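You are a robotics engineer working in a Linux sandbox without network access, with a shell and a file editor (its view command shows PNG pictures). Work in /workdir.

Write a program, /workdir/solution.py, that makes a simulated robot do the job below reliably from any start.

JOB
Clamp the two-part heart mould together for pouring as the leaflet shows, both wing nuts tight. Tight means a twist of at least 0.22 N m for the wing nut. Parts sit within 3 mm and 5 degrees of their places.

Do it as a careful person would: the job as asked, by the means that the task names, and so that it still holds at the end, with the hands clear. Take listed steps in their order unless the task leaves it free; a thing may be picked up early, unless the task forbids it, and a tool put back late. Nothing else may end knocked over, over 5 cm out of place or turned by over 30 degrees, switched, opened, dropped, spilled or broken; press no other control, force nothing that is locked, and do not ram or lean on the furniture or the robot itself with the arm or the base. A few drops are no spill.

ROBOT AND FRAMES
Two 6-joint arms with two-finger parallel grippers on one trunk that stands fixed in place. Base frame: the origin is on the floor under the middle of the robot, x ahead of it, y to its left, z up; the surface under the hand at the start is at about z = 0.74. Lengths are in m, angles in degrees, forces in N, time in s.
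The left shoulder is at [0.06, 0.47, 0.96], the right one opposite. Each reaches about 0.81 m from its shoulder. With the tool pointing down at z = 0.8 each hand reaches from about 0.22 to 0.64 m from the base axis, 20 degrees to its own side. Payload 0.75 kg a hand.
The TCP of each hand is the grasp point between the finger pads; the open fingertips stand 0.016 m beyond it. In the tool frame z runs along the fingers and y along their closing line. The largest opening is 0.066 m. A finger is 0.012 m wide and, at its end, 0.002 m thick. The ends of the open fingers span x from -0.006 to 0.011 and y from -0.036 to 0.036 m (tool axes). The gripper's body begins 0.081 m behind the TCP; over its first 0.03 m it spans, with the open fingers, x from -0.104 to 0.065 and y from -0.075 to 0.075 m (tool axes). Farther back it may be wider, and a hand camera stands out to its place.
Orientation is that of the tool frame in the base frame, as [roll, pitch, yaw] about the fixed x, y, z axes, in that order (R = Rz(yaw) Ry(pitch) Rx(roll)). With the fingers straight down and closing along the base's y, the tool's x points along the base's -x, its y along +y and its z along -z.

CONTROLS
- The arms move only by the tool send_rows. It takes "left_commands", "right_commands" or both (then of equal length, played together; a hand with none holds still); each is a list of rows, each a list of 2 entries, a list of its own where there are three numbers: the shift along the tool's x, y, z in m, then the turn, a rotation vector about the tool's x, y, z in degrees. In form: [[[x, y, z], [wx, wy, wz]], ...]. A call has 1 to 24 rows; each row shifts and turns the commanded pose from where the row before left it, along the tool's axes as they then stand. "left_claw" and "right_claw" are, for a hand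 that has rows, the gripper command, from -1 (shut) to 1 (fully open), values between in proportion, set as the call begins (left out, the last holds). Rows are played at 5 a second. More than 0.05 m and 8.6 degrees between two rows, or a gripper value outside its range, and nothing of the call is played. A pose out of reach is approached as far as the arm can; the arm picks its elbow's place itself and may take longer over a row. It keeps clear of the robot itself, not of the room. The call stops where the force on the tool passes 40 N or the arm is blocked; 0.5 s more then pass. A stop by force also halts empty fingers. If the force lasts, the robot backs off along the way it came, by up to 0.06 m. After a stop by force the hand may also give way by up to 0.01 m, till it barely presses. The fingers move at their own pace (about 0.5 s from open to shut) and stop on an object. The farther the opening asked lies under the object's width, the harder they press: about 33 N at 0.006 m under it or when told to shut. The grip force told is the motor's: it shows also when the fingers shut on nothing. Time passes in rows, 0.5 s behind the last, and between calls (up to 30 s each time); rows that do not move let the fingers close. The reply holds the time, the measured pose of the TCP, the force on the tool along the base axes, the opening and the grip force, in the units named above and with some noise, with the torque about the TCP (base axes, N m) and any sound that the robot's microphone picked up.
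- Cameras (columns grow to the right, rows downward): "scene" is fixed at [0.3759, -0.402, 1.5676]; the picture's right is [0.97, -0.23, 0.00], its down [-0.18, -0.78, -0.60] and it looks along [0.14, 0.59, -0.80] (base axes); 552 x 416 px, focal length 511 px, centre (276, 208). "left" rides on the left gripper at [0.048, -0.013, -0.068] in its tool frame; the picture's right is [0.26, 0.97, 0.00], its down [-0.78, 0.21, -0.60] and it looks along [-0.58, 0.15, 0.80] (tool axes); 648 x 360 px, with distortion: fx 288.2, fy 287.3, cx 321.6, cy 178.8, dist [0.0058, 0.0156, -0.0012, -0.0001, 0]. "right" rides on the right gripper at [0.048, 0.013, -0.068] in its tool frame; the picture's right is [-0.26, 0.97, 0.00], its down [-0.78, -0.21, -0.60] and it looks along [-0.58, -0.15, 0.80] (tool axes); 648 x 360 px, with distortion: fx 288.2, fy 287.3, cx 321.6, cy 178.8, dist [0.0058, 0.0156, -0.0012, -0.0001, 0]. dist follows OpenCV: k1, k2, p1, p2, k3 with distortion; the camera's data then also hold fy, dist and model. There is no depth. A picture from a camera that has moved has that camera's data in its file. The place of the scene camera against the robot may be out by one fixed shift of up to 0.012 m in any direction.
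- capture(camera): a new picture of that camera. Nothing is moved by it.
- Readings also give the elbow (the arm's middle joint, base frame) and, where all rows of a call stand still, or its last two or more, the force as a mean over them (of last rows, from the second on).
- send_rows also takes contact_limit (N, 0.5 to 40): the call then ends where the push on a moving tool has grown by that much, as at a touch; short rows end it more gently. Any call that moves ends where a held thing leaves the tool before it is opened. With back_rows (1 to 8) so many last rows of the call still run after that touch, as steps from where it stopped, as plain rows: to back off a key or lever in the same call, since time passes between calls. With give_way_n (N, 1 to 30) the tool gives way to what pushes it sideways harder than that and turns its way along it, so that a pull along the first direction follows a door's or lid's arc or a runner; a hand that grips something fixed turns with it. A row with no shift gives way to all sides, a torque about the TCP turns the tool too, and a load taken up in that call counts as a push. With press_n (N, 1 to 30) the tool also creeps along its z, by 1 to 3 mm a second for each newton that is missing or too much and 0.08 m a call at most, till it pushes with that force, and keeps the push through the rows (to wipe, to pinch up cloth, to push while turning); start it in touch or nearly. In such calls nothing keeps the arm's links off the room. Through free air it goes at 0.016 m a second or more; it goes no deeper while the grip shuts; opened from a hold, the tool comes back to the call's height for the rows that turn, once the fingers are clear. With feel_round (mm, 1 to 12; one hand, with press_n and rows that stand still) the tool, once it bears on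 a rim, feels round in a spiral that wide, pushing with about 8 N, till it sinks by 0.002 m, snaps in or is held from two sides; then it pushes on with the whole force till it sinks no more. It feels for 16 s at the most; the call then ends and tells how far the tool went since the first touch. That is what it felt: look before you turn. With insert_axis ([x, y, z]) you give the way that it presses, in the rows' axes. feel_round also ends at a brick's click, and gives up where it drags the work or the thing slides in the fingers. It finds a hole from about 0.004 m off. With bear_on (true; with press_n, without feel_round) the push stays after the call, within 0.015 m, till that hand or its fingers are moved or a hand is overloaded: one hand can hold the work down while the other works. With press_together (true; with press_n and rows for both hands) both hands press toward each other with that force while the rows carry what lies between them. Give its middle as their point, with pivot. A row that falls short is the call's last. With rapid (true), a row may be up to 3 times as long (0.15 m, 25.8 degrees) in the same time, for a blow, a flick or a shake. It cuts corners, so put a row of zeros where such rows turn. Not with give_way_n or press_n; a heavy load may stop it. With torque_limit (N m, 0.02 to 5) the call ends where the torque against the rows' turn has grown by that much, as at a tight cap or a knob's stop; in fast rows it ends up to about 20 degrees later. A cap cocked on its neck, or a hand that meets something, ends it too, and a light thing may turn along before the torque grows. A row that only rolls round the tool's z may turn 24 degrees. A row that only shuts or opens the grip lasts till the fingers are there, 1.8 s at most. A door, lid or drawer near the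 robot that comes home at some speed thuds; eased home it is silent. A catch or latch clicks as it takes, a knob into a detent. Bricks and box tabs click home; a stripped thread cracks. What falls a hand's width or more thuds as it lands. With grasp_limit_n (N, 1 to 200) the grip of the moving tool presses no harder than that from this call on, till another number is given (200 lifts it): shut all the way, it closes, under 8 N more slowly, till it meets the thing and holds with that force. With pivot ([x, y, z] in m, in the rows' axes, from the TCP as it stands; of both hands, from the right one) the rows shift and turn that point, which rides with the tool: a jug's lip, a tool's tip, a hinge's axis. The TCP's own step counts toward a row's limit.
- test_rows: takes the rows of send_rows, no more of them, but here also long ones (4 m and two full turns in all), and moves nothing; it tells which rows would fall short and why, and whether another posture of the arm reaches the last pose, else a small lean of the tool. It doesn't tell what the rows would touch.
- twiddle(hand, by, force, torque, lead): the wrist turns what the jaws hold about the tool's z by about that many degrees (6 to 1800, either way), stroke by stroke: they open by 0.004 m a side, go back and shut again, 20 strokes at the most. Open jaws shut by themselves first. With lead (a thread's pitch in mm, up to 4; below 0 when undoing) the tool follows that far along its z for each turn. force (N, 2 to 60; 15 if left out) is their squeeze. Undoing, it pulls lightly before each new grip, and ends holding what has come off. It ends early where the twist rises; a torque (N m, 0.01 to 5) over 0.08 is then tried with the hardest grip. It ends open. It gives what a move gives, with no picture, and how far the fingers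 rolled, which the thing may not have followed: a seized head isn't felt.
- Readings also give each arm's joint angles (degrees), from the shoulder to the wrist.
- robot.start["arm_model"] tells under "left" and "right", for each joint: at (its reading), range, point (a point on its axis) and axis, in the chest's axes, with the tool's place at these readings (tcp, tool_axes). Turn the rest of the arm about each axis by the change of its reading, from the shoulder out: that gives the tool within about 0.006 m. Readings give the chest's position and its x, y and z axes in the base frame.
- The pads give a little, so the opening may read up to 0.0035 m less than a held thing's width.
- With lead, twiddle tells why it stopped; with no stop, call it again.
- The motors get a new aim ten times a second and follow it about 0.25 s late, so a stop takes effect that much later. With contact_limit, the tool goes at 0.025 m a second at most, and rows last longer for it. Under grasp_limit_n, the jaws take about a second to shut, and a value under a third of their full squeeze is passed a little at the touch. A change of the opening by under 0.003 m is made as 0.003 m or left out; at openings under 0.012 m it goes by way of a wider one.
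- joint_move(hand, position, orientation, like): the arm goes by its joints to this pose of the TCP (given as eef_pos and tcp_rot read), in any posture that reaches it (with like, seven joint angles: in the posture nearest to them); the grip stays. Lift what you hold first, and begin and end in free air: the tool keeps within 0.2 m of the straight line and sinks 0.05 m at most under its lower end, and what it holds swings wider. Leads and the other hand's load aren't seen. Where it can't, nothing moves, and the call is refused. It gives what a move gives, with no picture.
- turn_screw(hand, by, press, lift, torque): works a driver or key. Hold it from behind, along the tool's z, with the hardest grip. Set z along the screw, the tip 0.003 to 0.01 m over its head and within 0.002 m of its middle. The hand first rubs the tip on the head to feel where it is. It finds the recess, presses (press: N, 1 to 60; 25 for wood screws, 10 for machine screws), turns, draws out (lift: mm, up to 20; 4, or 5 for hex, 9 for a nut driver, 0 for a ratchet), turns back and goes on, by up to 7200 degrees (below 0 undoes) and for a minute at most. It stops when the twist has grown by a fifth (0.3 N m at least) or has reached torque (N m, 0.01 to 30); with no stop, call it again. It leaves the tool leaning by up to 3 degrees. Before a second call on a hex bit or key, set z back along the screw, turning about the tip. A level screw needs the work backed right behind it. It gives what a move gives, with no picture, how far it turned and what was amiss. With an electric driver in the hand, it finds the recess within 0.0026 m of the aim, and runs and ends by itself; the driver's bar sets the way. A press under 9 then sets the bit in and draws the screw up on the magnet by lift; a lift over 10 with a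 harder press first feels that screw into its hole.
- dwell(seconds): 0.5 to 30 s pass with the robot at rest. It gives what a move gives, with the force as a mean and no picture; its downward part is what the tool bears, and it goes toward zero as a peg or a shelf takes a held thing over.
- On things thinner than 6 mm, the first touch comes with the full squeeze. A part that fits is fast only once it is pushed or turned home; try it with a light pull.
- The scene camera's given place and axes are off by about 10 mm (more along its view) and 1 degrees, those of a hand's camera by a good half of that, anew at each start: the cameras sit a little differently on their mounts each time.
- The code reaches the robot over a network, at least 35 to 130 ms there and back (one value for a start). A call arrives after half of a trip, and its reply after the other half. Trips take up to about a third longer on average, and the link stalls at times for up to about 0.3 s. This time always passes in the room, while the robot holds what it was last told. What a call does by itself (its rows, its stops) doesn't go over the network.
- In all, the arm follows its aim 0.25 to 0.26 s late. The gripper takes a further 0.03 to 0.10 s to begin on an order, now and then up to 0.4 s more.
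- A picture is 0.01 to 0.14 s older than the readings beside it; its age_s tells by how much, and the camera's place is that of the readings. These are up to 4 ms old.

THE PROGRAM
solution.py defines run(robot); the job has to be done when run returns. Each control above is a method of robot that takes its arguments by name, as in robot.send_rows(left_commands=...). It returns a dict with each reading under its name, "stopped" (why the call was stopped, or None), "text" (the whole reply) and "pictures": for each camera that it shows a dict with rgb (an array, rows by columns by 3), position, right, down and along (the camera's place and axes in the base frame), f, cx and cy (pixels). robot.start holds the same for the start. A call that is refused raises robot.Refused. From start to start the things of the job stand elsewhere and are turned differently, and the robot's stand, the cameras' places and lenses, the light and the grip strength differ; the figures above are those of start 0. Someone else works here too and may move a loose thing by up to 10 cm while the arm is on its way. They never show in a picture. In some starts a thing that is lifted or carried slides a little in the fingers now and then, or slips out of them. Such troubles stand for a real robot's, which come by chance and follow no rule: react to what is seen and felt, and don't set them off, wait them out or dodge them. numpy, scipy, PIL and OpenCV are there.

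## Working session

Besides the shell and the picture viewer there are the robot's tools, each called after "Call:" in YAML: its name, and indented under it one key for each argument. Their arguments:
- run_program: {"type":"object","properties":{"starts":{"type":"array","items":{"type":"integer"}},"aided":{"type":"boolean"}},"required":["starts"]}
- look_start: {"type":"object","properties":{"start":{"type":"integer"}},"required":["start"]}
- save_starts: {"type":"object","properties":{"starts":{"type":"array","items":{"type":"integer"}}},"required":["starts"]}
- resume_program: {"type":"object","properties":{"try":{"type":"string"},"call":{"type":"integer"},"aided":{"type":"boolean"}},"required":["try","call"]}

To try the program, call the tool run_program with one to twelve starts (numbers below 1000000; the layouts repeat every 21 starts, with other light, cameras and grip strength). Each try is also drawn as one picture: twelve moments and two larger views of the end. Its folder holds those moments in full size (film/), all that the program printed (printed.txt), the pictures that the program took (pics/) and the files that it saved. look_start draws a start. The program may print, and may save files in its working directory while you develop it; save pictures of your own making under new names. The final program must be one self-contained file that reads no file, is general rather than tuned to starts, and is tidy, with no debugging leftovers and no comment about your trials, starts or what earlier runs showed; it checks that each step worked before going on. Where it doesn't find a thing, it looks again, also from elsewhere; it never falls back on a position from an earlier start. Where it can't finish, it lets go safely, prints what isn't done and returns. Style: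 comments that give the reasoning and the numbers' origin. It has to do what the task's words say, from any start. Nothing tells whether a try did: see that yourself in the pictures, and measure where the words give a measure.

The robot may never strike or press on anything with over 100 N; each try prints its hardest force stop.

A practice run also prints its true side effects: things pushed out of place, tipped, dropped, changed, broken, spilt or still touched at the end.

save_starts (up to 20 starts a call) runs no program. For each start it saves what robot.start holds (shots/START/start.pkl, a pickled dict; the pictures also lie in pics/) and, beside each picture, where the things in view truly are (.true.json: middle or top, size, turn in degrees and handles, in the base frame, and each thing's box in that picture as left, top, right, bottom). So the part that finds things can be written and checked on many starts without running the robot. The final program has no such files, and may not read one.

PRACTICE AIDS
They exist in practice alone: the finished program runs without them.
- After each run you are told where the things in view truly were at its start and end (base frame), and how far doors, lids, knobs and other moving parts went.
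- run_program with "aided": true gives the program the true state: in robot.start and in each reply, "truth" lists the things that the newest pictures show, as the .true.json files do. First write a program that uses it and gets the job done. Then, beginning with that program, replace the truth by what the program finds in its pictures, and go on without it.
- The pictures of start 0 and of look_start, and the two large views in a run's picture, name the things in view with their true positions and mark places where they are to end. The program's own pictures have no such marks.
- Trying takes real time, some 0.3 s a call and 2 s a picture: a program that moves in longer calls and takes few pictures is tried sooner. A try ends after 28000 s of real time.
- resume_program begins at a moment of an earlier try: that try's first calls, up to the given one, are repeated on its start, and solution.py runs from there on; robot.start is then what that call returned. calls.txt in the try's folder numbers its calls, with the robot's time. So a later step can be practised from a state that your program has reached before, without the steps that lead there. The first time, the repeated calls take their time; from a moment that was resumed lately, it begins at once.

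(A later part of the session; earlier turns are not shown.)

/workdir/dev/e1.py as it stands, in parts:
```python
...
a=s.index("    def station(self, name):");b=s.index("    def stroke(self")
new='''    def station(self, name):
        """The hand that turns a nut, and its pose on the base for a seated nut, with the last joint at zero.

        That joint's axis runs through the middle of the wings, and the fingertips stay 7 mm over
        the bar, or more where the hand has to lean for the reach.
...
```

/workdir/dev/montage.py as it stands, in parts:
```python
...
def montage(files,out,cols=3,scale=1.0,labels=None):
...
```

Call:
run_program:
  starts: [1012,1013,1014,1015,1016,1017,1018,1019,1020,1021,1022,1023]

```text
start 1012: the program ran to its end; ended at 880 s after 763 calls; force stops 0; side effects: none; picture: runs/054_start1012/film.png
truly, at the start (base frame, m): clamp base middle [0.362, -0.111, 0.774], turned 174.0 degrees; pink mould half middle [0.449, 0.196, 0.75], turned -87.0 degrees; core pin middle [0.508, -0.221, 0.765], turned -77.0 degrees; core pin middle [0.517, -0.26, 0.765], turned -77.0 degrees; blue mould half middle [0.576, 0.112, 0.749], turned 131.0 degrees; clamp bar middle [0.622, -0.165, 0.756], turned -81.0 degrees; pouring funnel middle [0.389, -0.241, 0.765], turned -139.0 degrees; wing nut middle [0.43, 0.02, 0.748], turned 6.0 degrees; wing nut middle [0.513, -0.383, 0.748], turned -99.0 degrees; parts block middle [0.518, -0.265, 0.75], turned -77.0 degrees; clamp bar rest middle [0.622, -0.165, 0.746], turned -81.0 degrees; cottage ridge beam middle [0.514, 0.31, 0.746], turned -90.0 degrees
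truly, at the end (base frame, m): clamp base middle [0.361, -0.111, 0.774], turned 173.0 degrees; pink mould half middle [0.361, -0.111, 0.762], turned 173.0 degrees; core pin middle [0.33, -0.107, 0.772], turned -67.0 degrees; blue mould half middle [0.361, -0.11, 0.781], turned 173.0 degrees; clamp bar middle [0.361, -0.111, 0.794], turned 173.0 degrees; pouring funnel middle [0.361, -0.11, 0.805], turned 43.0 degrees; wing nut middle [0.284, -0.102, 0.808], turned -80.0 degrees; wing nut middle [0.439, -0.121, 0.808], turned 103.0 degrees; cottage roof slab middle [0.514, 0.462, 0.754], turned -90.0 degrees; cottage roof slab middle [0.514, 0.383, 0.754], turned 90.0 degrees; cottage ridge beam middle [0.514, 0.31, 0.746], turned -90.0 degrees; parts block middle [0.518, -0.266, 0.75], turned -77.0 degrees; cottage base middle [0.519, 0.597, 0.752], turned -90.0 degrees
Done: lay the pink half in the fence.
Done: set the first pin.
Done: set the second pin.
Done: lay the blue half on.
Trying again: bar slipped out.
Done: lay the bar on.
Done: run the first nut down.
The twist on nut 2 has reached 0.55 N m.
Done: run the second nut down.
The twist on nut 1 has reached 0.66 N m.
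Done: tighten the first nut.
The twist on nut 2 has reached 0.64 N m.
Done: tighten the second nut.
Done: set the funnel in.
The mould is clamped, both nuts are tight and the funnel is in.

start 1013: the program ran to its end; ended at 936 s after 762 calls; force stops 0; side effects: none; picture: runs/054_start1013/film.png
truly, at the start (base frame, m): clamp base middle [0.404, 0.005, 0.774], turned 32.0 degrees; pink mould half middle [0.317, 0.217, 0.75], turned 80.0 degrees; core pin middle [0.562, -0.143, 0.765], turned -102.0 degrees; core pin middle [0.554, -0.183, 0.765], turned -102.0 degrees; blue mould half middle [0.446, 0.295, 0.749], turned 67.0 degrees; clamp bar middle [0.594, 0.045, 0.756], turned -93.0 degrees; pouring funnel middle [0.289, -0.246, 0.765], turned 37.0 degrees; wing nut middle [0.635, -0.105, 0.748], turned 95.0 degrees; wing nut middle [0.57, -0.324, 0.748], turned 21.0 degrees; parts block middle [0.553, -0.188, 0.75], turned -102.0 degrees; clamp bar rest middle [0.594, 0.045, 0.746], turned -93.0 degrees
truly, at the end (base frame, m): clamp base middle [0.404, 0.005, 0.774], turned 31.0 degrees; pink mould half middle [0.405, 0.005, 0.762], turned -149.0 degrees; blue mould half middle [0.406, 0.005, 0.781], turned -150.0 degrees; clamp bar middle [0.405, 0.005, 0.794], turned -149.0 degrees; pouring funnel middle [0.406, 0.005, 0.805], turned -163.0 degrees; wing nut middle [0.337, -0.035, 0.808], turned -179.0 degrees; wing nut middle [0.471, 0.045, 0.808], turned 144.0 degrees; cottage ridge beam middle [0.514, 0.41, 0.746], turned -90.0 degrees; cottage roof slab middle [0.514, 0.483, 0.754], turned 90.0 degrees
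Done: lay the pink half in the fence.
Done: set the first pin.
Done: set the second pin.
Done: lay the blue half on.
Done: lay the bar on.
Done: run the first nut down.
The twist on nut 2 has reached 0.27 N m.
Done: run the second nut down.
The twist on nut 1 has reached 0.80 N m.
Done: tighten the first nut.
The twist on nut 2 has reached 0.51 N m.
Done: tighten the second nut.
Done: set the funnel in.
The mould is clamped, both nuts are tight and the funnel is in.

start 1014: the program ran to its end; ended at 914 s after 743 calls; force stops 0; side effects: none; picture: runs/054_start1014/film.png
truly, at the start (base frame, m): clamp base middle [0.408, -0.009, 0.774], turned -117.0 degrees; pink mould half middle [0.388, 0.301, 0.75], turned 177.0 degrees; blue mould half middle [0.528, 0.208, 0.749], turned 13.0 degrees; clamp bar middle [0.585, 0.039, 0.756], turned -60.0 degrees; pouring funnel middle [0.651, -0.238, 0.765], turned -10.0 degrees; wing nut middle [0.466, -0.212, 0.748], turned 143.0 degrees; wing nut middle [0.441, -0.268, 0.748], turned 30.0 degrees; parts block middle [0.572, -0.18, 0.75], turned -91.0 degrees; clamp bar rest middle [0.585, 0.039, 0.746], turned -60.0 degrees
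truly, at the end (base frame, m): clamp base middle [0.409, -0.009, 0.774], turned -119.0 degrees; pink mould half middle [0.409, -0.01, 0.762], turned -119.0 degrees; blue mould half middle [0.41, -0.008, 0.781], turned -119.0 degrees; clamp bar middle [0.409, -0.008, 0.794], turned -119.0 degrees; pouring funnel middle [0.41, -0.008, 0.805], turned 24.0 degrees; wing nut middle [0.371, -0.077, 0.808], turned -89.0 degrees; wing nut middle [0.446, 0.059, 0.808], turned 149.0 degrees; cottage ridge beam middle [0.514, 0.41, 0.746], turned -90.0 degrees; cottage roof slab middle [0.514, 0.483, 0.754], turned 90.0 degrees; cottage roof slab middle [0.514, 0.562, 0.754], turned -90.0 degrees
Done: lay the pink half in the fence.
Done: set the first pin.
Done: set the second pin.
Done: lay the blue half on.
Done: lay the bar on.
Trying again: nut 1 does not show.
Done: run the first nut down.
The twist on nut 2 has reached 0.41 N m.
Done: run the second nut down.
The twist on nut 1 has reached 0.88 N m.
Done: tighten the first nut.
The twist on nut 2 has reached 0.66 N m.
Done: tighten the second nut.
Done: set the funnel in.
The mould is clamped, both nuts are tight and the funnel is in.

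start 1015: the program ran to its end; ended at 1025 s after 856 calls; force stops 0; side effects: none; picture: runs/054_start1015/film.png
truly, at the start (base frame, m): clamp base middle [0.418, -0.045, 0.774], turned -172.0 degrees; pink mould half middle [0.37, 0.135, 0.75], turned -149.0 degrees; core pin middle [0.579, -0.237, 0.765], turned -90.0 degrees; core pin middle [0.579, -0.277, 0.765], turned -90.0 degrees; blue mould half middle [0.595, 0.164, 0.749], turned 116.0 degrees; clamp bar middle [0.623, -0.095, 0.756], turned -124.0 degrees; pouring funnel middle [0.43, -0.352, 0.765], turned 59.0 degrees; wing nut middle [0.657, -0.341, 0.748], turned 27.0 degrees; wing nut middle [0.443, -0.162, 0.748], turned -89.0 degrees; parts block middle [0.579, -0.282, 0.75], turned -90.0 degrees; clamp bar rest middle [0.623, -0.095, 0.746], turned -124.0 degrees; cottage ridge beam middle [0.514, 0.31, 0.746], turned -90.0 degrees
truly, at the end (base frame, m): clamp base middle [0.418, -0.048, 0.774], turned -174.0 degrees; pink mould half middle [0.418, -0.047, 0.762], turned -175.0 degrees; blue mould half middle [0.419, -0.047, 0.781], turned 6.0 degrees; clamp bar middle [0.419, -0.047, 0.794], turned -174.0 degrees; pouring funnel middle [0.419, -0.047, 0.805], turned -81.0 degrees; wing nut middle [0.496, -0.04, 0.808], turned 23.0 degrees; wing nut middle [0.34, -0.055, 0.808], turned 176.0 degrees; cottage roof slab middle [0.514, 0.462, 0.754], turned -90.0 degrees; cottage roof slab middle [0.514, 0.383, 0.754], turned 90.0 degrees; cottage ridge beam middle [0.514, 0.31, 0.746], turned -90.0 degrees; cottage base middle [0.519, 0.597, 0.752], turned -90.0 degrees; parts block middle [0.579, -0.282, 0.75], turned -90.0 degrees
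Done: lay the pink half in the fence.
Done: set the first pin.
Trying again: pin 2 does not go in.
Done: set the second pin.
Trying again: blue slipped out.
Done: lay the blue half on.
Done: lay the bar on.
Done: run the first nut down.
The twist on nut 2 has reached 0.42 N m.
Done: run the second nut down.
The twist on nut 1 has reached 0.97 N m.
Done: tighten the first nut.
The twist on nut 2 has reached 0.56 N m.
Done: tighten the second nut.
Done: set the funnel in.
The mould is clamped, both nuts are tight and the funnel is in.

start 1016: the program ran to its end; ended at 924 s after 778 calls; force stops 0; side effects: none; picture: runs/054_start1016/film.png
truly, at the start (base frame, m): clamp base middle [0.426, -0.039, 0.774], turned 154.0 degrees; pink mould half middle [0.415, 0.115, 0.75], turned 166.0 degrees; core pin middle [0.579, -0.137, 0.765], turned -90.0 degrees; core pin middle [0.579, -0.177, 0.765], turned -90.0 degrees; blue mould half middle [0.578, 0.226, 0.749], turned 20.0 degrees; clamp bar middle [0.601, 0.069, 0.756], turned -94.0 degrees; pouring funnel middle [0.33, -0.248, 0.765], turned 82.0 degrees; wing nut middle [0.507, -0.243, 0.748], turned 73.0 degrees; wing nut middle [0.656, -0.195, 0.748], turned -44.0 degrees; parts block middle [0.579, -0.182, 0.75], turned -90.0 degrees
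truly, at the end (base frame, m): clamp base middle [0.426, -0.04, 0.774], turned 153.0 degrees; pink mould half middle [0.426, -0.04, 0.762], turned 153.0 degrees; blue mould half middle [0.426, -0.039, 0.781], turned -26.0 degrees; clamp bar middle [0.426, -0.039, 0.794], turned -26.0 degrees; pouring funnel middle [0.426, -0.039, 0.805], turned -32.0 degrees; wing nut middle [0.356, -0.005, 0.808], turned 122.0 degrees; wing nut middle [0.496, -0.075, 0.808], turned 88.0 degrees; cottage ridge beam middle [0.514, 0.411, 0.746], turned -90.0 degrees; cottage roof slab middle [0.514, 0.483, 0.754], turned 90.0 degrees; cottage roof slab middle [0.514, 0.563, 0.754], turned -90.0 degrees
Done: lay the pink half in the fence.
Done: set the first pin.
Done: set the second pin.
Done: lay the blue half on.
Done: lay the bar on.
Done: run the first nut down.
Trying again: nut 2 does not show.
The twist on nut 2 has reached 0.38 N m.
Done: run the second nut down.
The twist on nut 1 has reached 0.83 N m.
Done: tighten the first nut.
The twist on nut 2 has reached 0.90 N m.
Done: tighten the second nut.
Done: set the funnel in.
The mould is clamped, both nuts are tight and the funnel is in.

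start 1017: the program ran to its end; ended at 867 s after 743 calls; force stops 0; side effects: none; picture: runs/054_start1017/film.png
truly, at the start (base frame, m): clamp base middle [0.366, -0.091, 0.774], turned 55.0 degrees; pink mould half middle [0.451, 0.281, 0.75], turned 9.0 degrees; blue mould half middle [0.622, 0.274, 0.749], turned -175.0 degrees; clamp bar middle [0.533, 0.12, 0.756], turned -88.0 degrees; pouring funnel middle [0.511, -0.255, 0.765], turned 106.0 degrees; wing nut middle [0.369, 0.172, 0.748], turned 20.0 degrees; wing nut middle [0.506, -0.022, 0.748], turned -4.0 degrees; parts block middle [0.582, -0.118, 0.75], turned -93.0 degrees; clamp bar rest middle [0.533, 0.12, 0.746], turned -88.0 degrees
truly, at the end (base frame, m): clamp base middle [0.367, -0.091, 0.774], turned 55.0 degrees; pink mould half middle [0.367, -0.091, 0.762], turned -125.0 degrees; blue mould half middle [0.367, -0.091, 0.781], turned -125.0 degrees; clamp bar middle [0.366, -0.091, 0.794], turned -125.0 degrees; pouring funnel middle [0.367, -0.091, 0.805], turned -40.0 degrees; wing nut middle [0.412, -0.027, 0.808], turned -13.0 degrees; wing nut middle [0.322, -0.155, 0.808], turned 35.0 degrees; cottage ridge beam middle [0.514, 0.46, 0.746], turned -90.0 degrees
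Done: lay the pink half in the fence.
Done: set the first pin.
Done: set the second pin.
Done: lay the blue half on.
Done: lay the bar on.
Done: run the first nut down.
The twist on nut 2 has reached 0.33 N m.
Done: run the second nut down.
The twist on nut 1 has reached 0.89 N m.
Done: tighten the first nut.
The twist on nut 2 has reached 0.58 N m.
Done: tighten the second nut.
Done: set the funnel in.
The mould is clamped, both nuts are tight and the funnel is in.

start 1018: the program ran to its end; ended at 837 s after 707 calls; force stops 0; side effects: none; picture: runs/054_start1018/film.png
truly, at the start (base frame, m): clamp base middle [0.335, 0.021, 0.774], turned 94.0 degrees; pink mould half middle [0.392, 0.24, 0.75], turned 77.0 degrees; core pin middle [0.563, -0.147, 0.765], turned -86.0 degrees; core pin middle [0.566, -0.187, 0.765], turned -86.0 degrees; blue mould half middle [0.561, 0.214, 0.749], turned -141.0 degrees; clamp bar middle [0.541, 0.026, 0.756], turned -116.0 degrees; pouring funnel middle [0.665, -0.174, 0.765], turned -120.0 degrees; wing nut middle [0.464, -0.232, 0.748], turned 49.0 degrees; wing nut middle [0.376, -0.15, 0.748], turned 73.0 degrees; clamp bar rest middle [0.541, 0.026, 0.746], turned -116.0 degrees; parts block middle [0.566, -0.192, 0.75], turned -86.0 degrees; cottage ridge beam middle [0.514, 0.411, 0.746], turned -90.0 degrees
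truly, at the end (base frame, m): clamp base middle [0.335, 0.021, 0.774], turned 94.0 degrees; pink mould half middle [0.335, 0.021, 0.762], turned 94.0 degrees; blue mould half middle [0.336, 0.022, 0.781], turned 94.0 degrees; clamp bar middle [0.336, 0.022, 0.794], turned -86.0 degrees; pouring funnel middle [0.336, 0.022, 0.805], turned -117.0 degrees; wing nut middle [0.341, -0.057, 0.808], turned 59.0 degrees; wing nut middle [0.33, 0.099, 0.808], turned -89.0 degrees; cottage ridge beam middle [0.514, 0.411, 0.746], turned -90.0 degrees; cottage roof slab middle [0.514, 0.483, 0.754], turned 90.0 degrees; cottage roof slab middle [0.514, 0.563, 0.754], turned -90.0 degrees
Done: lay the pink half in the fence.
Trying again: pin 1 does not go in.
Done: set the first pin.
Done: set the second pin.
Done: lay the blue half on.
Done: lay the bar on.
Done: run the first nut down.
The twist on nut 2 has reached 0.43 N m.
Done: run the second nut down.
The twist on nut 1 has reached 0.75 N m.
Done: tighten the first nut.
The twist on nut 2 has reached 0.59 N m.
Done: tighten the second nut.
Done: set the funnel in.
The mould is clamped, both nuts are tight and the funnel is in.

start 1019: the program ran to its end; ended at 1019 s after 807 calls; force stops 0; side effects: none; picture: runs/054_start1019/film.png
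truly, at the start (base frame, m): clamp base middle [0.355, -0.049, 0.774], turned -2.0 degrees; pink mould half middle [0.386, 0.21, 0.75], turned -65.0 degrees; core pin middle [0.555, -0.235, 0.765], turned -108.0 degrees; core pin middle [0.542, -0.273, 0.765], turned -108.0 degrees; blue mould half middle [0.582, 0.161, 0.749], turned -79.0 degrees; clamp bar middle [0.64, -0.089, 0.756], turned -60.0 degrees; pouring funnel middle [0.519, -0.097, 0.765], turned 137.0 degrees; wing nut middle [0.451, -0.277, 0.748], turned -62.0 degrees; wing nut middle [0.68, -0.271, 0.748], turned 127.0 degrees; parts block middle [0.54, -0.277, 0.75], turned -108.0 degrees; clamp bar rest middle [0.64, -0.089, 0.746], turned -60.0 degrees
truly, at the end (base frame, m): clamp base middle [0.354, -0.05, 0.774], turned -4.0 degrees; pink mould half middle [0.354, -0.051, 0.762], turned -4.0 degrees; core pin middle [0.323, -0.048, 0.772], turned -75.0 degrees; core pin middle [0.385, -0.053, 0.772], turned 95.0 degrees; blue mould half middle [0.355, -0.05, 0.781], turned -4.0 degrees; clamp bar middle [0.355, -0.05, 0.794], turned 176.0 degrees; pouring funnel middle [0.356, -0.05, 0.805], turned 159.0 degrees; wing nut middle [0.277, -0.045, 0.808], turned -174.0 degrees; wing nut middle [0.432, -0.056, 0.808], turned -51.0 degrees; cottage roof slab middle [0.514, 0.383, 0.754], turned 90.0 degrees; cottage ridge beam middle [0.514, 0.31, 0.746], turned -90.0 degrees; parts block middle [0.54, -0.277, 0.75], turned -108.0 degrees
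Trying again: pink does not show.
Trying again: pink is not where it was.
Done: lay the pink half in the fence.
Done: set the first pin.
Done: set the second pin.
Done: lay the blue half on.
Done: lay the bar on.
Done: run the first nut down.
The twist on nut 2 has reached 0.31 N m.
Done: run the second nut down.
The twist on nut 1 has reached 0.99 N m.
Done: tighten the first nut.
The twist on nut 2 has reached 0.51 N m.
Done: tighten the second nut.
Done: set the funnel in.
The mould is clamped, both nuts are tight and the funnel is in.

start 1020: the program ran to its end; ended at 976 s after 807 calls; force stops 0; side effects: none; picture: runs/054_start1020/film.png
truly, at the start (base frame, m): clamp base middle [0.444, 0.001, 0.774], turned -10.0 degrees; pink mould half middle [0.416, 0.188, 0.75], turned 6.0 degrees; core pin middle [0.528, -0.299, 0.765], turned -89.0 degrees; core pin middle [0.529, -0.339, 0.765], turned -89.0 degrees; blue mould half middle [0.582, 0.202, 0.749], turned 55.0 degrees; clamp bar middle [0.623, -0.04, 0.756], turned -89.0 degrees; pouring funnel middle [0.423, -0.135, 0.765], turned -25.0 degrees; wing nut middle [0.28, -0.255, 0.748], turned -139.0 degrees; wing nut middle [0.558, -0.146, 0.748], turned 2.0 degrees; parts block middle [0.529, -0.344, 0.75], turned -89.0 degrees; clamp bar rest middle [0.623, -0.04, 0.746], turned -89.0 degrees
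truly, at the end (base frame, m): clamp base middle [0.445, 0.002, 0.774], turned -10.0 degrees; pink mould half middle [0.445, 0.002, 0.762], turned 170.0 degrees; blue mould half middle [0.445, 0.002, 0.781], turned -10.0 degrees; clamp bar middle [0.445, 0.002, 0.794], turned 170.0 degrees; pouring funnel middle [0.445, 0.002, 0.805], turned -138.0 degrees; wing nut middle [0.368, 0.016, 0.808], turned 118.0 degrees; wing nut middle [0.521, -0.012, 0.808], turned 26.0 degrees; cottage roof slab middle [0.514, 0.383, 0.754], turned 90.0 degrees; parts block middle [0.528, -0.345, 0.75], turned -89.0 degrees
Done: lay the pink half in the fence.
Done: set the first pin.
Done: set the second pin.
Done: lay the blue half on.
Done: lay the bar on.
Done: run the first nut down.
The twist on nut 2 has reached 0.32 N m.
Done: run the second nut down.
The twist on nut 1 has reached 0.56 N m.
Done: tighten the first nut.
The twist on nut 2 has reached 0.58 N m.
Done: tighten the second nut.
Done: set the funnel in.
The mould is clamped, both nuts are tight and the funnel is in.

start 1021: the program ran to its end; ended at 770 s after 714 calls; force stops 0; side effects: none; picture: runs/054_start1021/film.png
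truly, at the start (base frame, m): clamp base middle [0.514, 0.022, 0.774], turned -102.0 degrees; pink mould half middle [0.45, 0.191, 0.75], turned 10.0 degrees; core pin middle [0.529, -0.233, 0.765], turned -87.0 degrees; core pin middle [0.531, -0.273, 0.765], turned -87.0 degrees; blue mould half middle [0.596, 0.22, 0.749], turned 99.0 degrees; clamp bar middle [0.647, -0.066, 0.756], turned -75.0 degrees; pouring funnel middle [0.365, -0.132, 0.765], turned 170.0 degrees; wing nut middle [0.599, -0.305, 0.748], turned -99.0 degrees; wing nut middle [0.451, -0.209, 0.748], turned 173.0 degrees; parts block middle [0.531, -0.278, 0.75], turned -87.0 degrees; clamp bar rest middle [0.647, -0.066, 0.746], turned -75.0 degrees; cottage ridge beam middle [0.514, 0.36, 0.746], turned -90.0 degrees
truly, at the end (base frame, m): clamp base middle [0.514, 0.022, 0.774], turned -102.0 degrees; pink mould half middle [0.514, 0.023, 0.762], turned 79.0 degrees; core pin middle [0.508, -0.008, 0.772], turned -155.0 degrees; core pin middle [0.52, 0.053, 0.772], turned -160.0 degrees; blue mould half middle [0.513, 0.023, 0.781], turned 79.0 degrees; clamp bar middle [0.509, -0.132, 0.795], turned -88.0 degrees; pouring funnel middle [0.365, -0.132, 0.765], turned 170.0 degrees; wing nut middle [0.599, -0.305, 0.748], turned -99.0 degrees; wing nut middle [0.451, -0.209, 0.748], turned 173.0 degrees; cottage roof slab middle [0.514, 0.433, 0.754], turned 90.0 degrees; cottage ridge beam middle [0.514, 0.36, 0.746], turned -90.0 degrees; cottage roof slab middle [0.514, 0.512, 0.754], turned -90.0 degrees; parts block middle [0.529, -0.278, 0.75], turned -86.0 degrees; cottage base middle [0.519, 0.647, 0.752], turned -90.0 degrees
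Trying again: pink does not show.
Done: lay the pink half in the fence.
Trying again: pin 1 does not go in.
Done: set the first pin.
Done: set the second pin.
Done: lay the blue half on.
Trying again: bar slipped out.
Trying again: bar does not show.
Trying again: bar is not where it was.
Trying again: bar is out of reach.
Trying again: bar does not show.
Trying again: bar is not where it was.
Trying again: bar is out of reach.
Trying again: bar is out of reach.
Trying again: bar does not show.
Trying again: bar is not where it was.
Trying again: bar does not show.
Trying again: bar is not where it was.
Trying again: bar does not show.
Trying again: bar is not where it was.
Trying again: bar is out of reach.
Trying again: bar is out of reach.
Trying again: bar is out of reach.
Stopped: bar can't be fitted. Not done: lay the bar on, run the first nut down, run the second nut down, tighten the first nut, tighten the second nut, set the funnel in.

start 1022: the program ran to its end; ended at 881 s after 696 calls; force stops 0; side effects: none; picture: runs/054_start1022/film.png
truly, at the start (base frame, m): clamp base middle [0.429, 0.015, 0.774], turned 142.0 degrees; pink mould half middle [0.439, 0.228, 0.75], turned 42.0 degrees; core pin middle [0.633, -0.181, 0.765], turned -95.0 degrees; core pin middle [0.629, -0.22, 0.765], turned -95.0 degrees; blue mould half middle [0.598, 0.239, 0.749], turned 85.0 degrees; clamp bar middle [0.618, 0.02, 0.756], turned -69.0 degrees; pouring funnel middle [0.452, -0.275, 0.765], turned 13.0 degrees; wing nut middle [0.526, -0.221, 0.748], turned 55.0 degrees; wing nut middle [0.408, -0.173, 0.748], turned 25.0 degrees; clamp bar rest middle [0.618, 0.02, 0.746], turned -69.0 degrees; cottage ridge beam middle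 [0.514, 0.36, 0.746], turned -90.0 degrees; parts block middle [0.629, -0.225, 0.75], turned -95.0 degrees
truly, at the end (base frame, m): clamp base middle [0.43, 0.014, 0.774], turned 141.0 degrees; pink mould half middle [0.431, 0.014, 0.762], turned -39.0 degrees; blue mould half middle [0.432, 0.015, 0.781], turned 141.0 degrees; clamp bar middle [0.431, 0.014, 0.794], turned -39.0 degrees; wing nut middle [0.369, 0.064, 0.808], turned -18.0 degrees; cottage ridge beam middle [0.514, 0.36, 0.746], turned -90.0 degrees; cottage base middle [0.519, 0.647, 0.752], turned -90.0 degrees
Done: lay the pink half in the fence.
Done: set the first pin.
Done: set the second pin.
Done: lay the blue half on.
Done: lay the bar on.
Done: run the first nut down.
The twist on nut 2 has reached 0.35 N m.
Done: run the second nut down.
The twist on nut 1 has reached 0.87 N m.
Done: tighten the first nut.
The twist on nut 2 has reached 0.61 N m.
Done: tighten the second nut.
Done: set the funnel in.
The mould is clamped, both nuts are tight and the funnel is in.

start 1023: the program ran to its end; ended at 924 s after 779 calls; force stops 0; side effects: none; picture: runs/054_start1023/film.png
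truly, at the start (base frame, m): clamp base middle [0.363, -0.055, 0.774], turned -49.0 degrees; pink mould half middle [0.449, 0.139, 0.75], turned 90.0 degrees; core pin middle [0.635, -0.258, 0.765], turned -88.0 degrees; blue mould half middle [0.579, 0.089, 0.749], turned -156.0 degrees; clamp bar middle [0.604, -0.076, 0.756], turned -87.0 degrees; pouring funnel middle [0.345, -0.281, 0.765], turned -82.0 degrees; wing nut middle [0.501, -0.177, 0.748], turned -9.0 degrees; wing nut middle [0.599, -0.395, 0.748], turned 91.0 degrees; parts block middle [0.635, -0.263, 0.75], turned -88.0 degrees; clamp bar rest middle [0.604, -0.076, 0.746], turned -87.0 degrees; cottage ridge beam middle [0.514, 0.31, 0.746], turned -90.0 degrees
truly, at the end (base frame, m): clamp base middle [0.362, -0.055, 0.774], turned -49.0 degrees; pink mould half middle [0.362, -0.056, 0.762], turned 131.0 degrees; core pin middle [0.383, -0.079, 0.772], turned -79.0 degrees; core pin middle [0.342, -0.032, 0.772], turned -78.0 degrees; blue mould half middle [0.362, -0.055, 0.781], turned 131.0 degrees; clamp bar middle [0.362, -0.054, 0.794], turned 131.0 degrees; pouring funnel middle [0.362, -0.055, 0.805], turned -60.0 degrees; wing nut middle [0.414, -0.114, 0.808], turned 59.0 degrees; wing nut middle [0.311, 0.004, 0.808], turned 89.0 degrees; cottage ridge beam middle [0.514, 0.31, 0.746], turned -90.0 degrees
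Done: lay the pink half in the fence.
Done: set the first pin.
Done: set the second pin.
Done: lay the blue half on.
Done: lay the bar on.
Done: run the first nut down.
The twist on nut 2 has reached 0.28 N m.
Done: run the second nut down.
The twist on nut 1 has reached 0.92 N m.
Done: tighten the first nut.
The twist on nut 2 has reached 0.67 N m.
Done: tighten the second nut.
Done: set the funnel in.
The mould is clamped, both nuts are tight and the funnel is in.
```

View /workdir/runs/054_start1021/film.png

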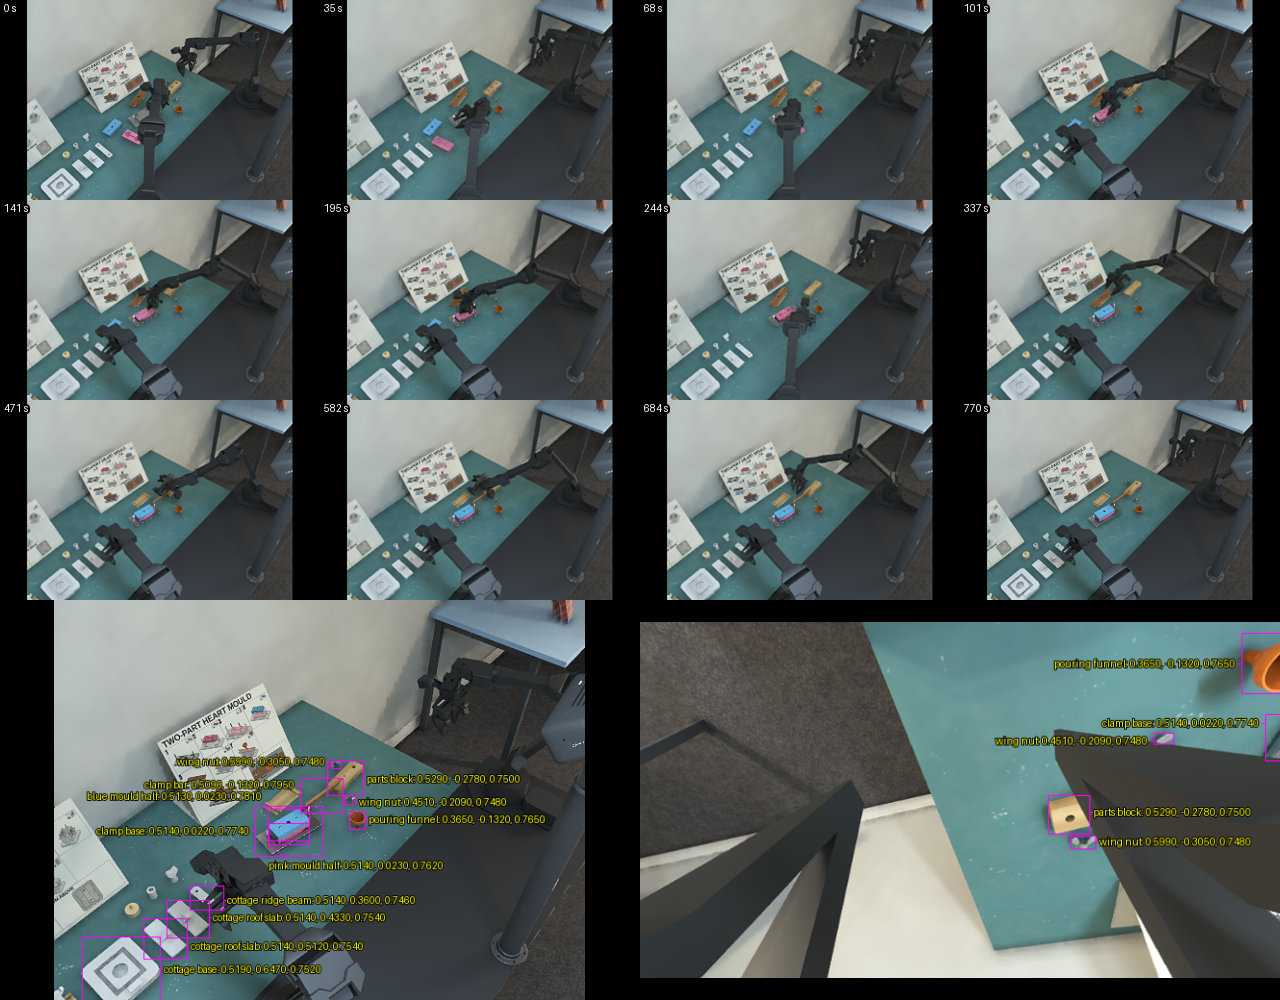

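```bash
cd /workdir; ls runs/054_start1021/pics | grep png | tr '\n' ' '; echo; wc -l runs/054_start1021/calls.txt; ls runs/054_start1022/pics | grep png | tail -5; cat dev/montage.py; ls dev
```

```text
000_left.png 000_right.png 000_scene.png 004_right.png 008_right.png 011_right.png 016_left.png 020_left.png 023_left.png 027_left.png 031_left.png 038_left.png 043_right.png 048_left.png 051_left.png 061_left.png 065_left.png 079_left.png 084_right.png 087_right.png 091_right.png 101_right.png 106_right.png 112_right.png 128_right.png 135_right.png 141_right.png 145_right.png 157_right.png 161_right.png 165_right.png 176_right.png 183_right.png 187_right.png 200_right.png 206_right.png 211_left.png 216_right.png 219_right.png 231_right.png 235_right.png 238_right.png 248_right.png 255_right.png 259_left.png 262_left.png 268_right.png 272_left.png 275_left.png 285_left.png 290_left.png 301_left.png 305_right.png 309_right.png 312_right.png 321_right.png 326_right.png 330_right.png 342_right.png 352_right.png 358_right.png 364_right.png 369_right.png 372_right.png 388_right.png 391_right.png 394_right.png 397_right.png 407_right.png 417_right.png 421_right.png 424_right.png 429_right.png 432_right.png 436_right.png 442_right.png 448_right.png 451_right.png 458_right.png 461_right.png 464_right.png 467_right.png 470_right.png 474_right.png 480_right.png 486_right.png 490_left.png 495_right.png 498_right.png 501_right.png 507_right.png 510_right.png 514_right.png 517_right.png 520_right.png 526_right.png 529_right.png 532_right.png 536_right.png 539_right.png 542_right.png 545_right.png 549_left.png 552_left.png 555_left.png 560_right.png 563_right.png 566_right.png 569_right.png 572_right.png 575_right.png 579_left.png 582_left.png 585_left.png 589_left.png 592_left.png 595_left.png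 599_right.png 602_right.png 605_right.png 609_left.png 612_left.png 615_left.png 620_right.png 623_right.png 626_right.png 629_right.png 632_right.png 636_right.png 643_right.png 647_right.png 653_right.png 657_left.png 661_right.png 664_right.png 667_right.png 671_right.png 677_right.png 683_right.png 687_left.png 691_right.png 694_right.png 697_right.png 701_right.png 707_right.png 713_right.png 717_left.png 721_right.png 724_right.png 727_right.png 734_right.png 737_right.png 740_right.png 743_right.png 746_right.png 752_right.png 755_right.png 758_right.png 762_right.png 765_right.png 768_right.png 
713 runs/054_start1021/calls.txt
720_right.png
739_right.png
743_right.png
749_right.png
752_right.png
import sys,cv2,numpy as np
def montage(files,out,cols=3,scale=1.0,labels=None):
    ims=[cv2.imread(f) if isinstance(f,str) else f for f in files]
    ims=[cv2.resize(i,None,fx=scale,fy=scale,interpolation=cv2.INTER_CUBIC if scale>1 else cv2.INTER_AREA) for i in ims]
    h=max(i.shape[0] for i in ims);w=max(i.shape[1] for i in ims)
    rows=(len(ims)+cols-1)//cols
    M=np.zeros((rows*h,cols*w,3),np.uint8)
    for k,i in enumerate(ims):
        y,x=k//cols*h,k%cols*w
        M[y:y+i.shape[0],x:x+i.shape[1]]=i
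        if labels: cv2.putText(M,str(labels[k]),(x+4,y+16),0,0.55,(0,255,255),2)
    cv2.imwrite(out,M)
G.pkl
ba.pkl
ba.py
ba2.py
ba_show.py
build.sh
cal.py
col.pkl
cs.pkl
cs.py
cs2.py
data.py
dl.py
e1.py
e_a.py
e_a1.py
e_a2.py
e_a3.py
e_a4.py
e_a5.py
e_a6.py
e_a7.py
e_a8.py
e_a9.py
e_b.py
e_n.py
e_ramp.py
e_rep.py
e_rep2.py
e_set.py
ed.py
endpics.py
err1.py
err2.py
err3.py
ev.pkl
ev.py
explib.py
explib2.py
f.sh
fin.py
final.py
final_B.py
fing.pkl
fing.py
fing2.py
fr1.py
fr2.py
fr3.py
fr4.py
fr5.py
fr6.py
fr7.py
fr8.py
fr9.py
header.txt
ins.py
ins2.py
kin.py
last.py
layouts.json
layouts2.json
lg.py
lib.py
lib_old.py
lj.py
mk.py
mkcal.py
mo.py
montage.py
mot.py
nd.py
nutv.py
nutv2.py
o.sh
out.txt
p1.txt
p2.txt
pinpics.py
pins.py
plot.py
pn.py
pz.py
rec.py
rp.py
rs.py
shapes.py
sk.py
sm.sh
src
src_034
src_035
src_036
src_037
src_039
src_042
src_042b
src_043
src_043pre
src_044
src_045
src_046
src_047
src_048
src_049
src_050
src_052
src_053
st.py
t1.py
t1.txt
t10.py
t11.py
t12.py
t12_036.pkl
t12_039.pkl
t13.py
t14.pkl
t14.py
t15.pkl
t15.py
t16.py
t17.py
t18.py
t19.py
t2.py
t20.py
t21.py
t22.py
t23.py
t24.py
t25.py
t26.py
t3.py
t30.py
t31.py
t32.py
t33.py
t34.py
t35.py
t36.py
t37.py
t38.py
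t4.pkl
t4.py
t40.py
t41.py
t42.py
t43.py
t44.py
t5.py
t6.py
t60.py
t61.py
t62.py
t63.py
t64.py
t65.py
t7.py
t8.py
t9.py
tc.py
tf.py
tp.py
tp2.py
tr.sh
tv.py
tz.py
vis0.py
wrap.py
x_drop.py
x_drop1.py
x_near.py
x_roll.py
x_rough.py
x_sweep.py
x_sync.py
```

```bash
cd /workdir/dev; python3 -c "
from montage import montage
d='/workdir/runs/054_start1021/pics/'
n=['358','364','369','372','388','391','394','397','407','417','421','424']
montage([d+k+'_right.png' for k in n],'/workdir/view/a.png',3,0.82,n)
d='/workdir/runs/054_start1022/pics/'
montage([d+k+'_right.png' for k in ['749','752']]+['/workdir/runs/053_start1010/pics/243_left.png'],'/workdir/view/b.png',2,1.1,['1022 749','1022 752','1010 243'])
"; sed -n 345,425p /workdir/runs/054_start1021/calls.txt | cut -c1-170
```

```text
345 319.9 s joint_move
346 320.7 s joint_move
347 322.3 s send_rows
348 323.3 s dwell
349 323.4 s capture
350 327.1 s joint_move
351 328.2 s dwell
352 328.2 s capture
353 331.6 s joint_move
354 332.6 s dwell
355 332.7 s capture
356 333.7 s joint_move
357 334.8 s dwell
358 334.8 s capture
359 335.7 s joint_move
360 336.5 s joint_move
361 337.3 s joint_move
362 338.1 s joint_move
363 339.4 s send_rows
364 340.2 s joint_move
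365 341.0 s joint_move
366 342.1 s dwell
367 342.2 s capture
368 343.2 s joint_move
369 344.9 s joint_move
370 346.2 s send_rows
371 347.1 s joint_move
372 347.9 s joint_move
373 348.8 s joint_move
374 350.3 s joint_move
375 351.7 s send_rows
376 352.8 s dwell
377 352.8 s capture
378 354.3 s joint_move
379 355.4 s dwell
380 355.4 s capture
381 359.0 s joint_move
382 360.1 s dwell
383 360.1 s capture
384 362.4 s joint_move
385 364.4 s joint_move
386 365.5 s dwell
387 365.5 s capture
388 367.6 s joint_move
389 368.6 s dwell
390 368.7 s capture
391 374.0 s joint_move
392 375.0 s dwell
393 375.1 s capture
394 376.1 s joint_move
395 376.9 s joint_move
396 377.8 s joint_move
397 379.3 s joint_move
398 380.3 s dwell
399 380.3 s capture
400 381.5 s joint_move
401 382.2 s joint_move
402 383.1 s joint_move
403 384.2 s joint_move
404 385.3 s dwell
405 385.3 s capture
406 386.6 s joint_move
407 387.6 s dwell
408 387.7 s capture
409 399.4 s joint_move
410 400.2 s joint_move
411 401.0 s joint_move
412 402.1 s joint_move
413 403.2 s dwell
414 403.2 s capture
415 404.8 s joint_move
416 405.8 s dwell
417 405.8 s capture
418 409.4 s joint_move
419 410.4 s dwell
420 410.5 s capture
421 414.1 s joint_move
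422 415.1 s dwell
423 415.1 s capture
424 417.3 s joint_move
425 418.3 s dwell
```

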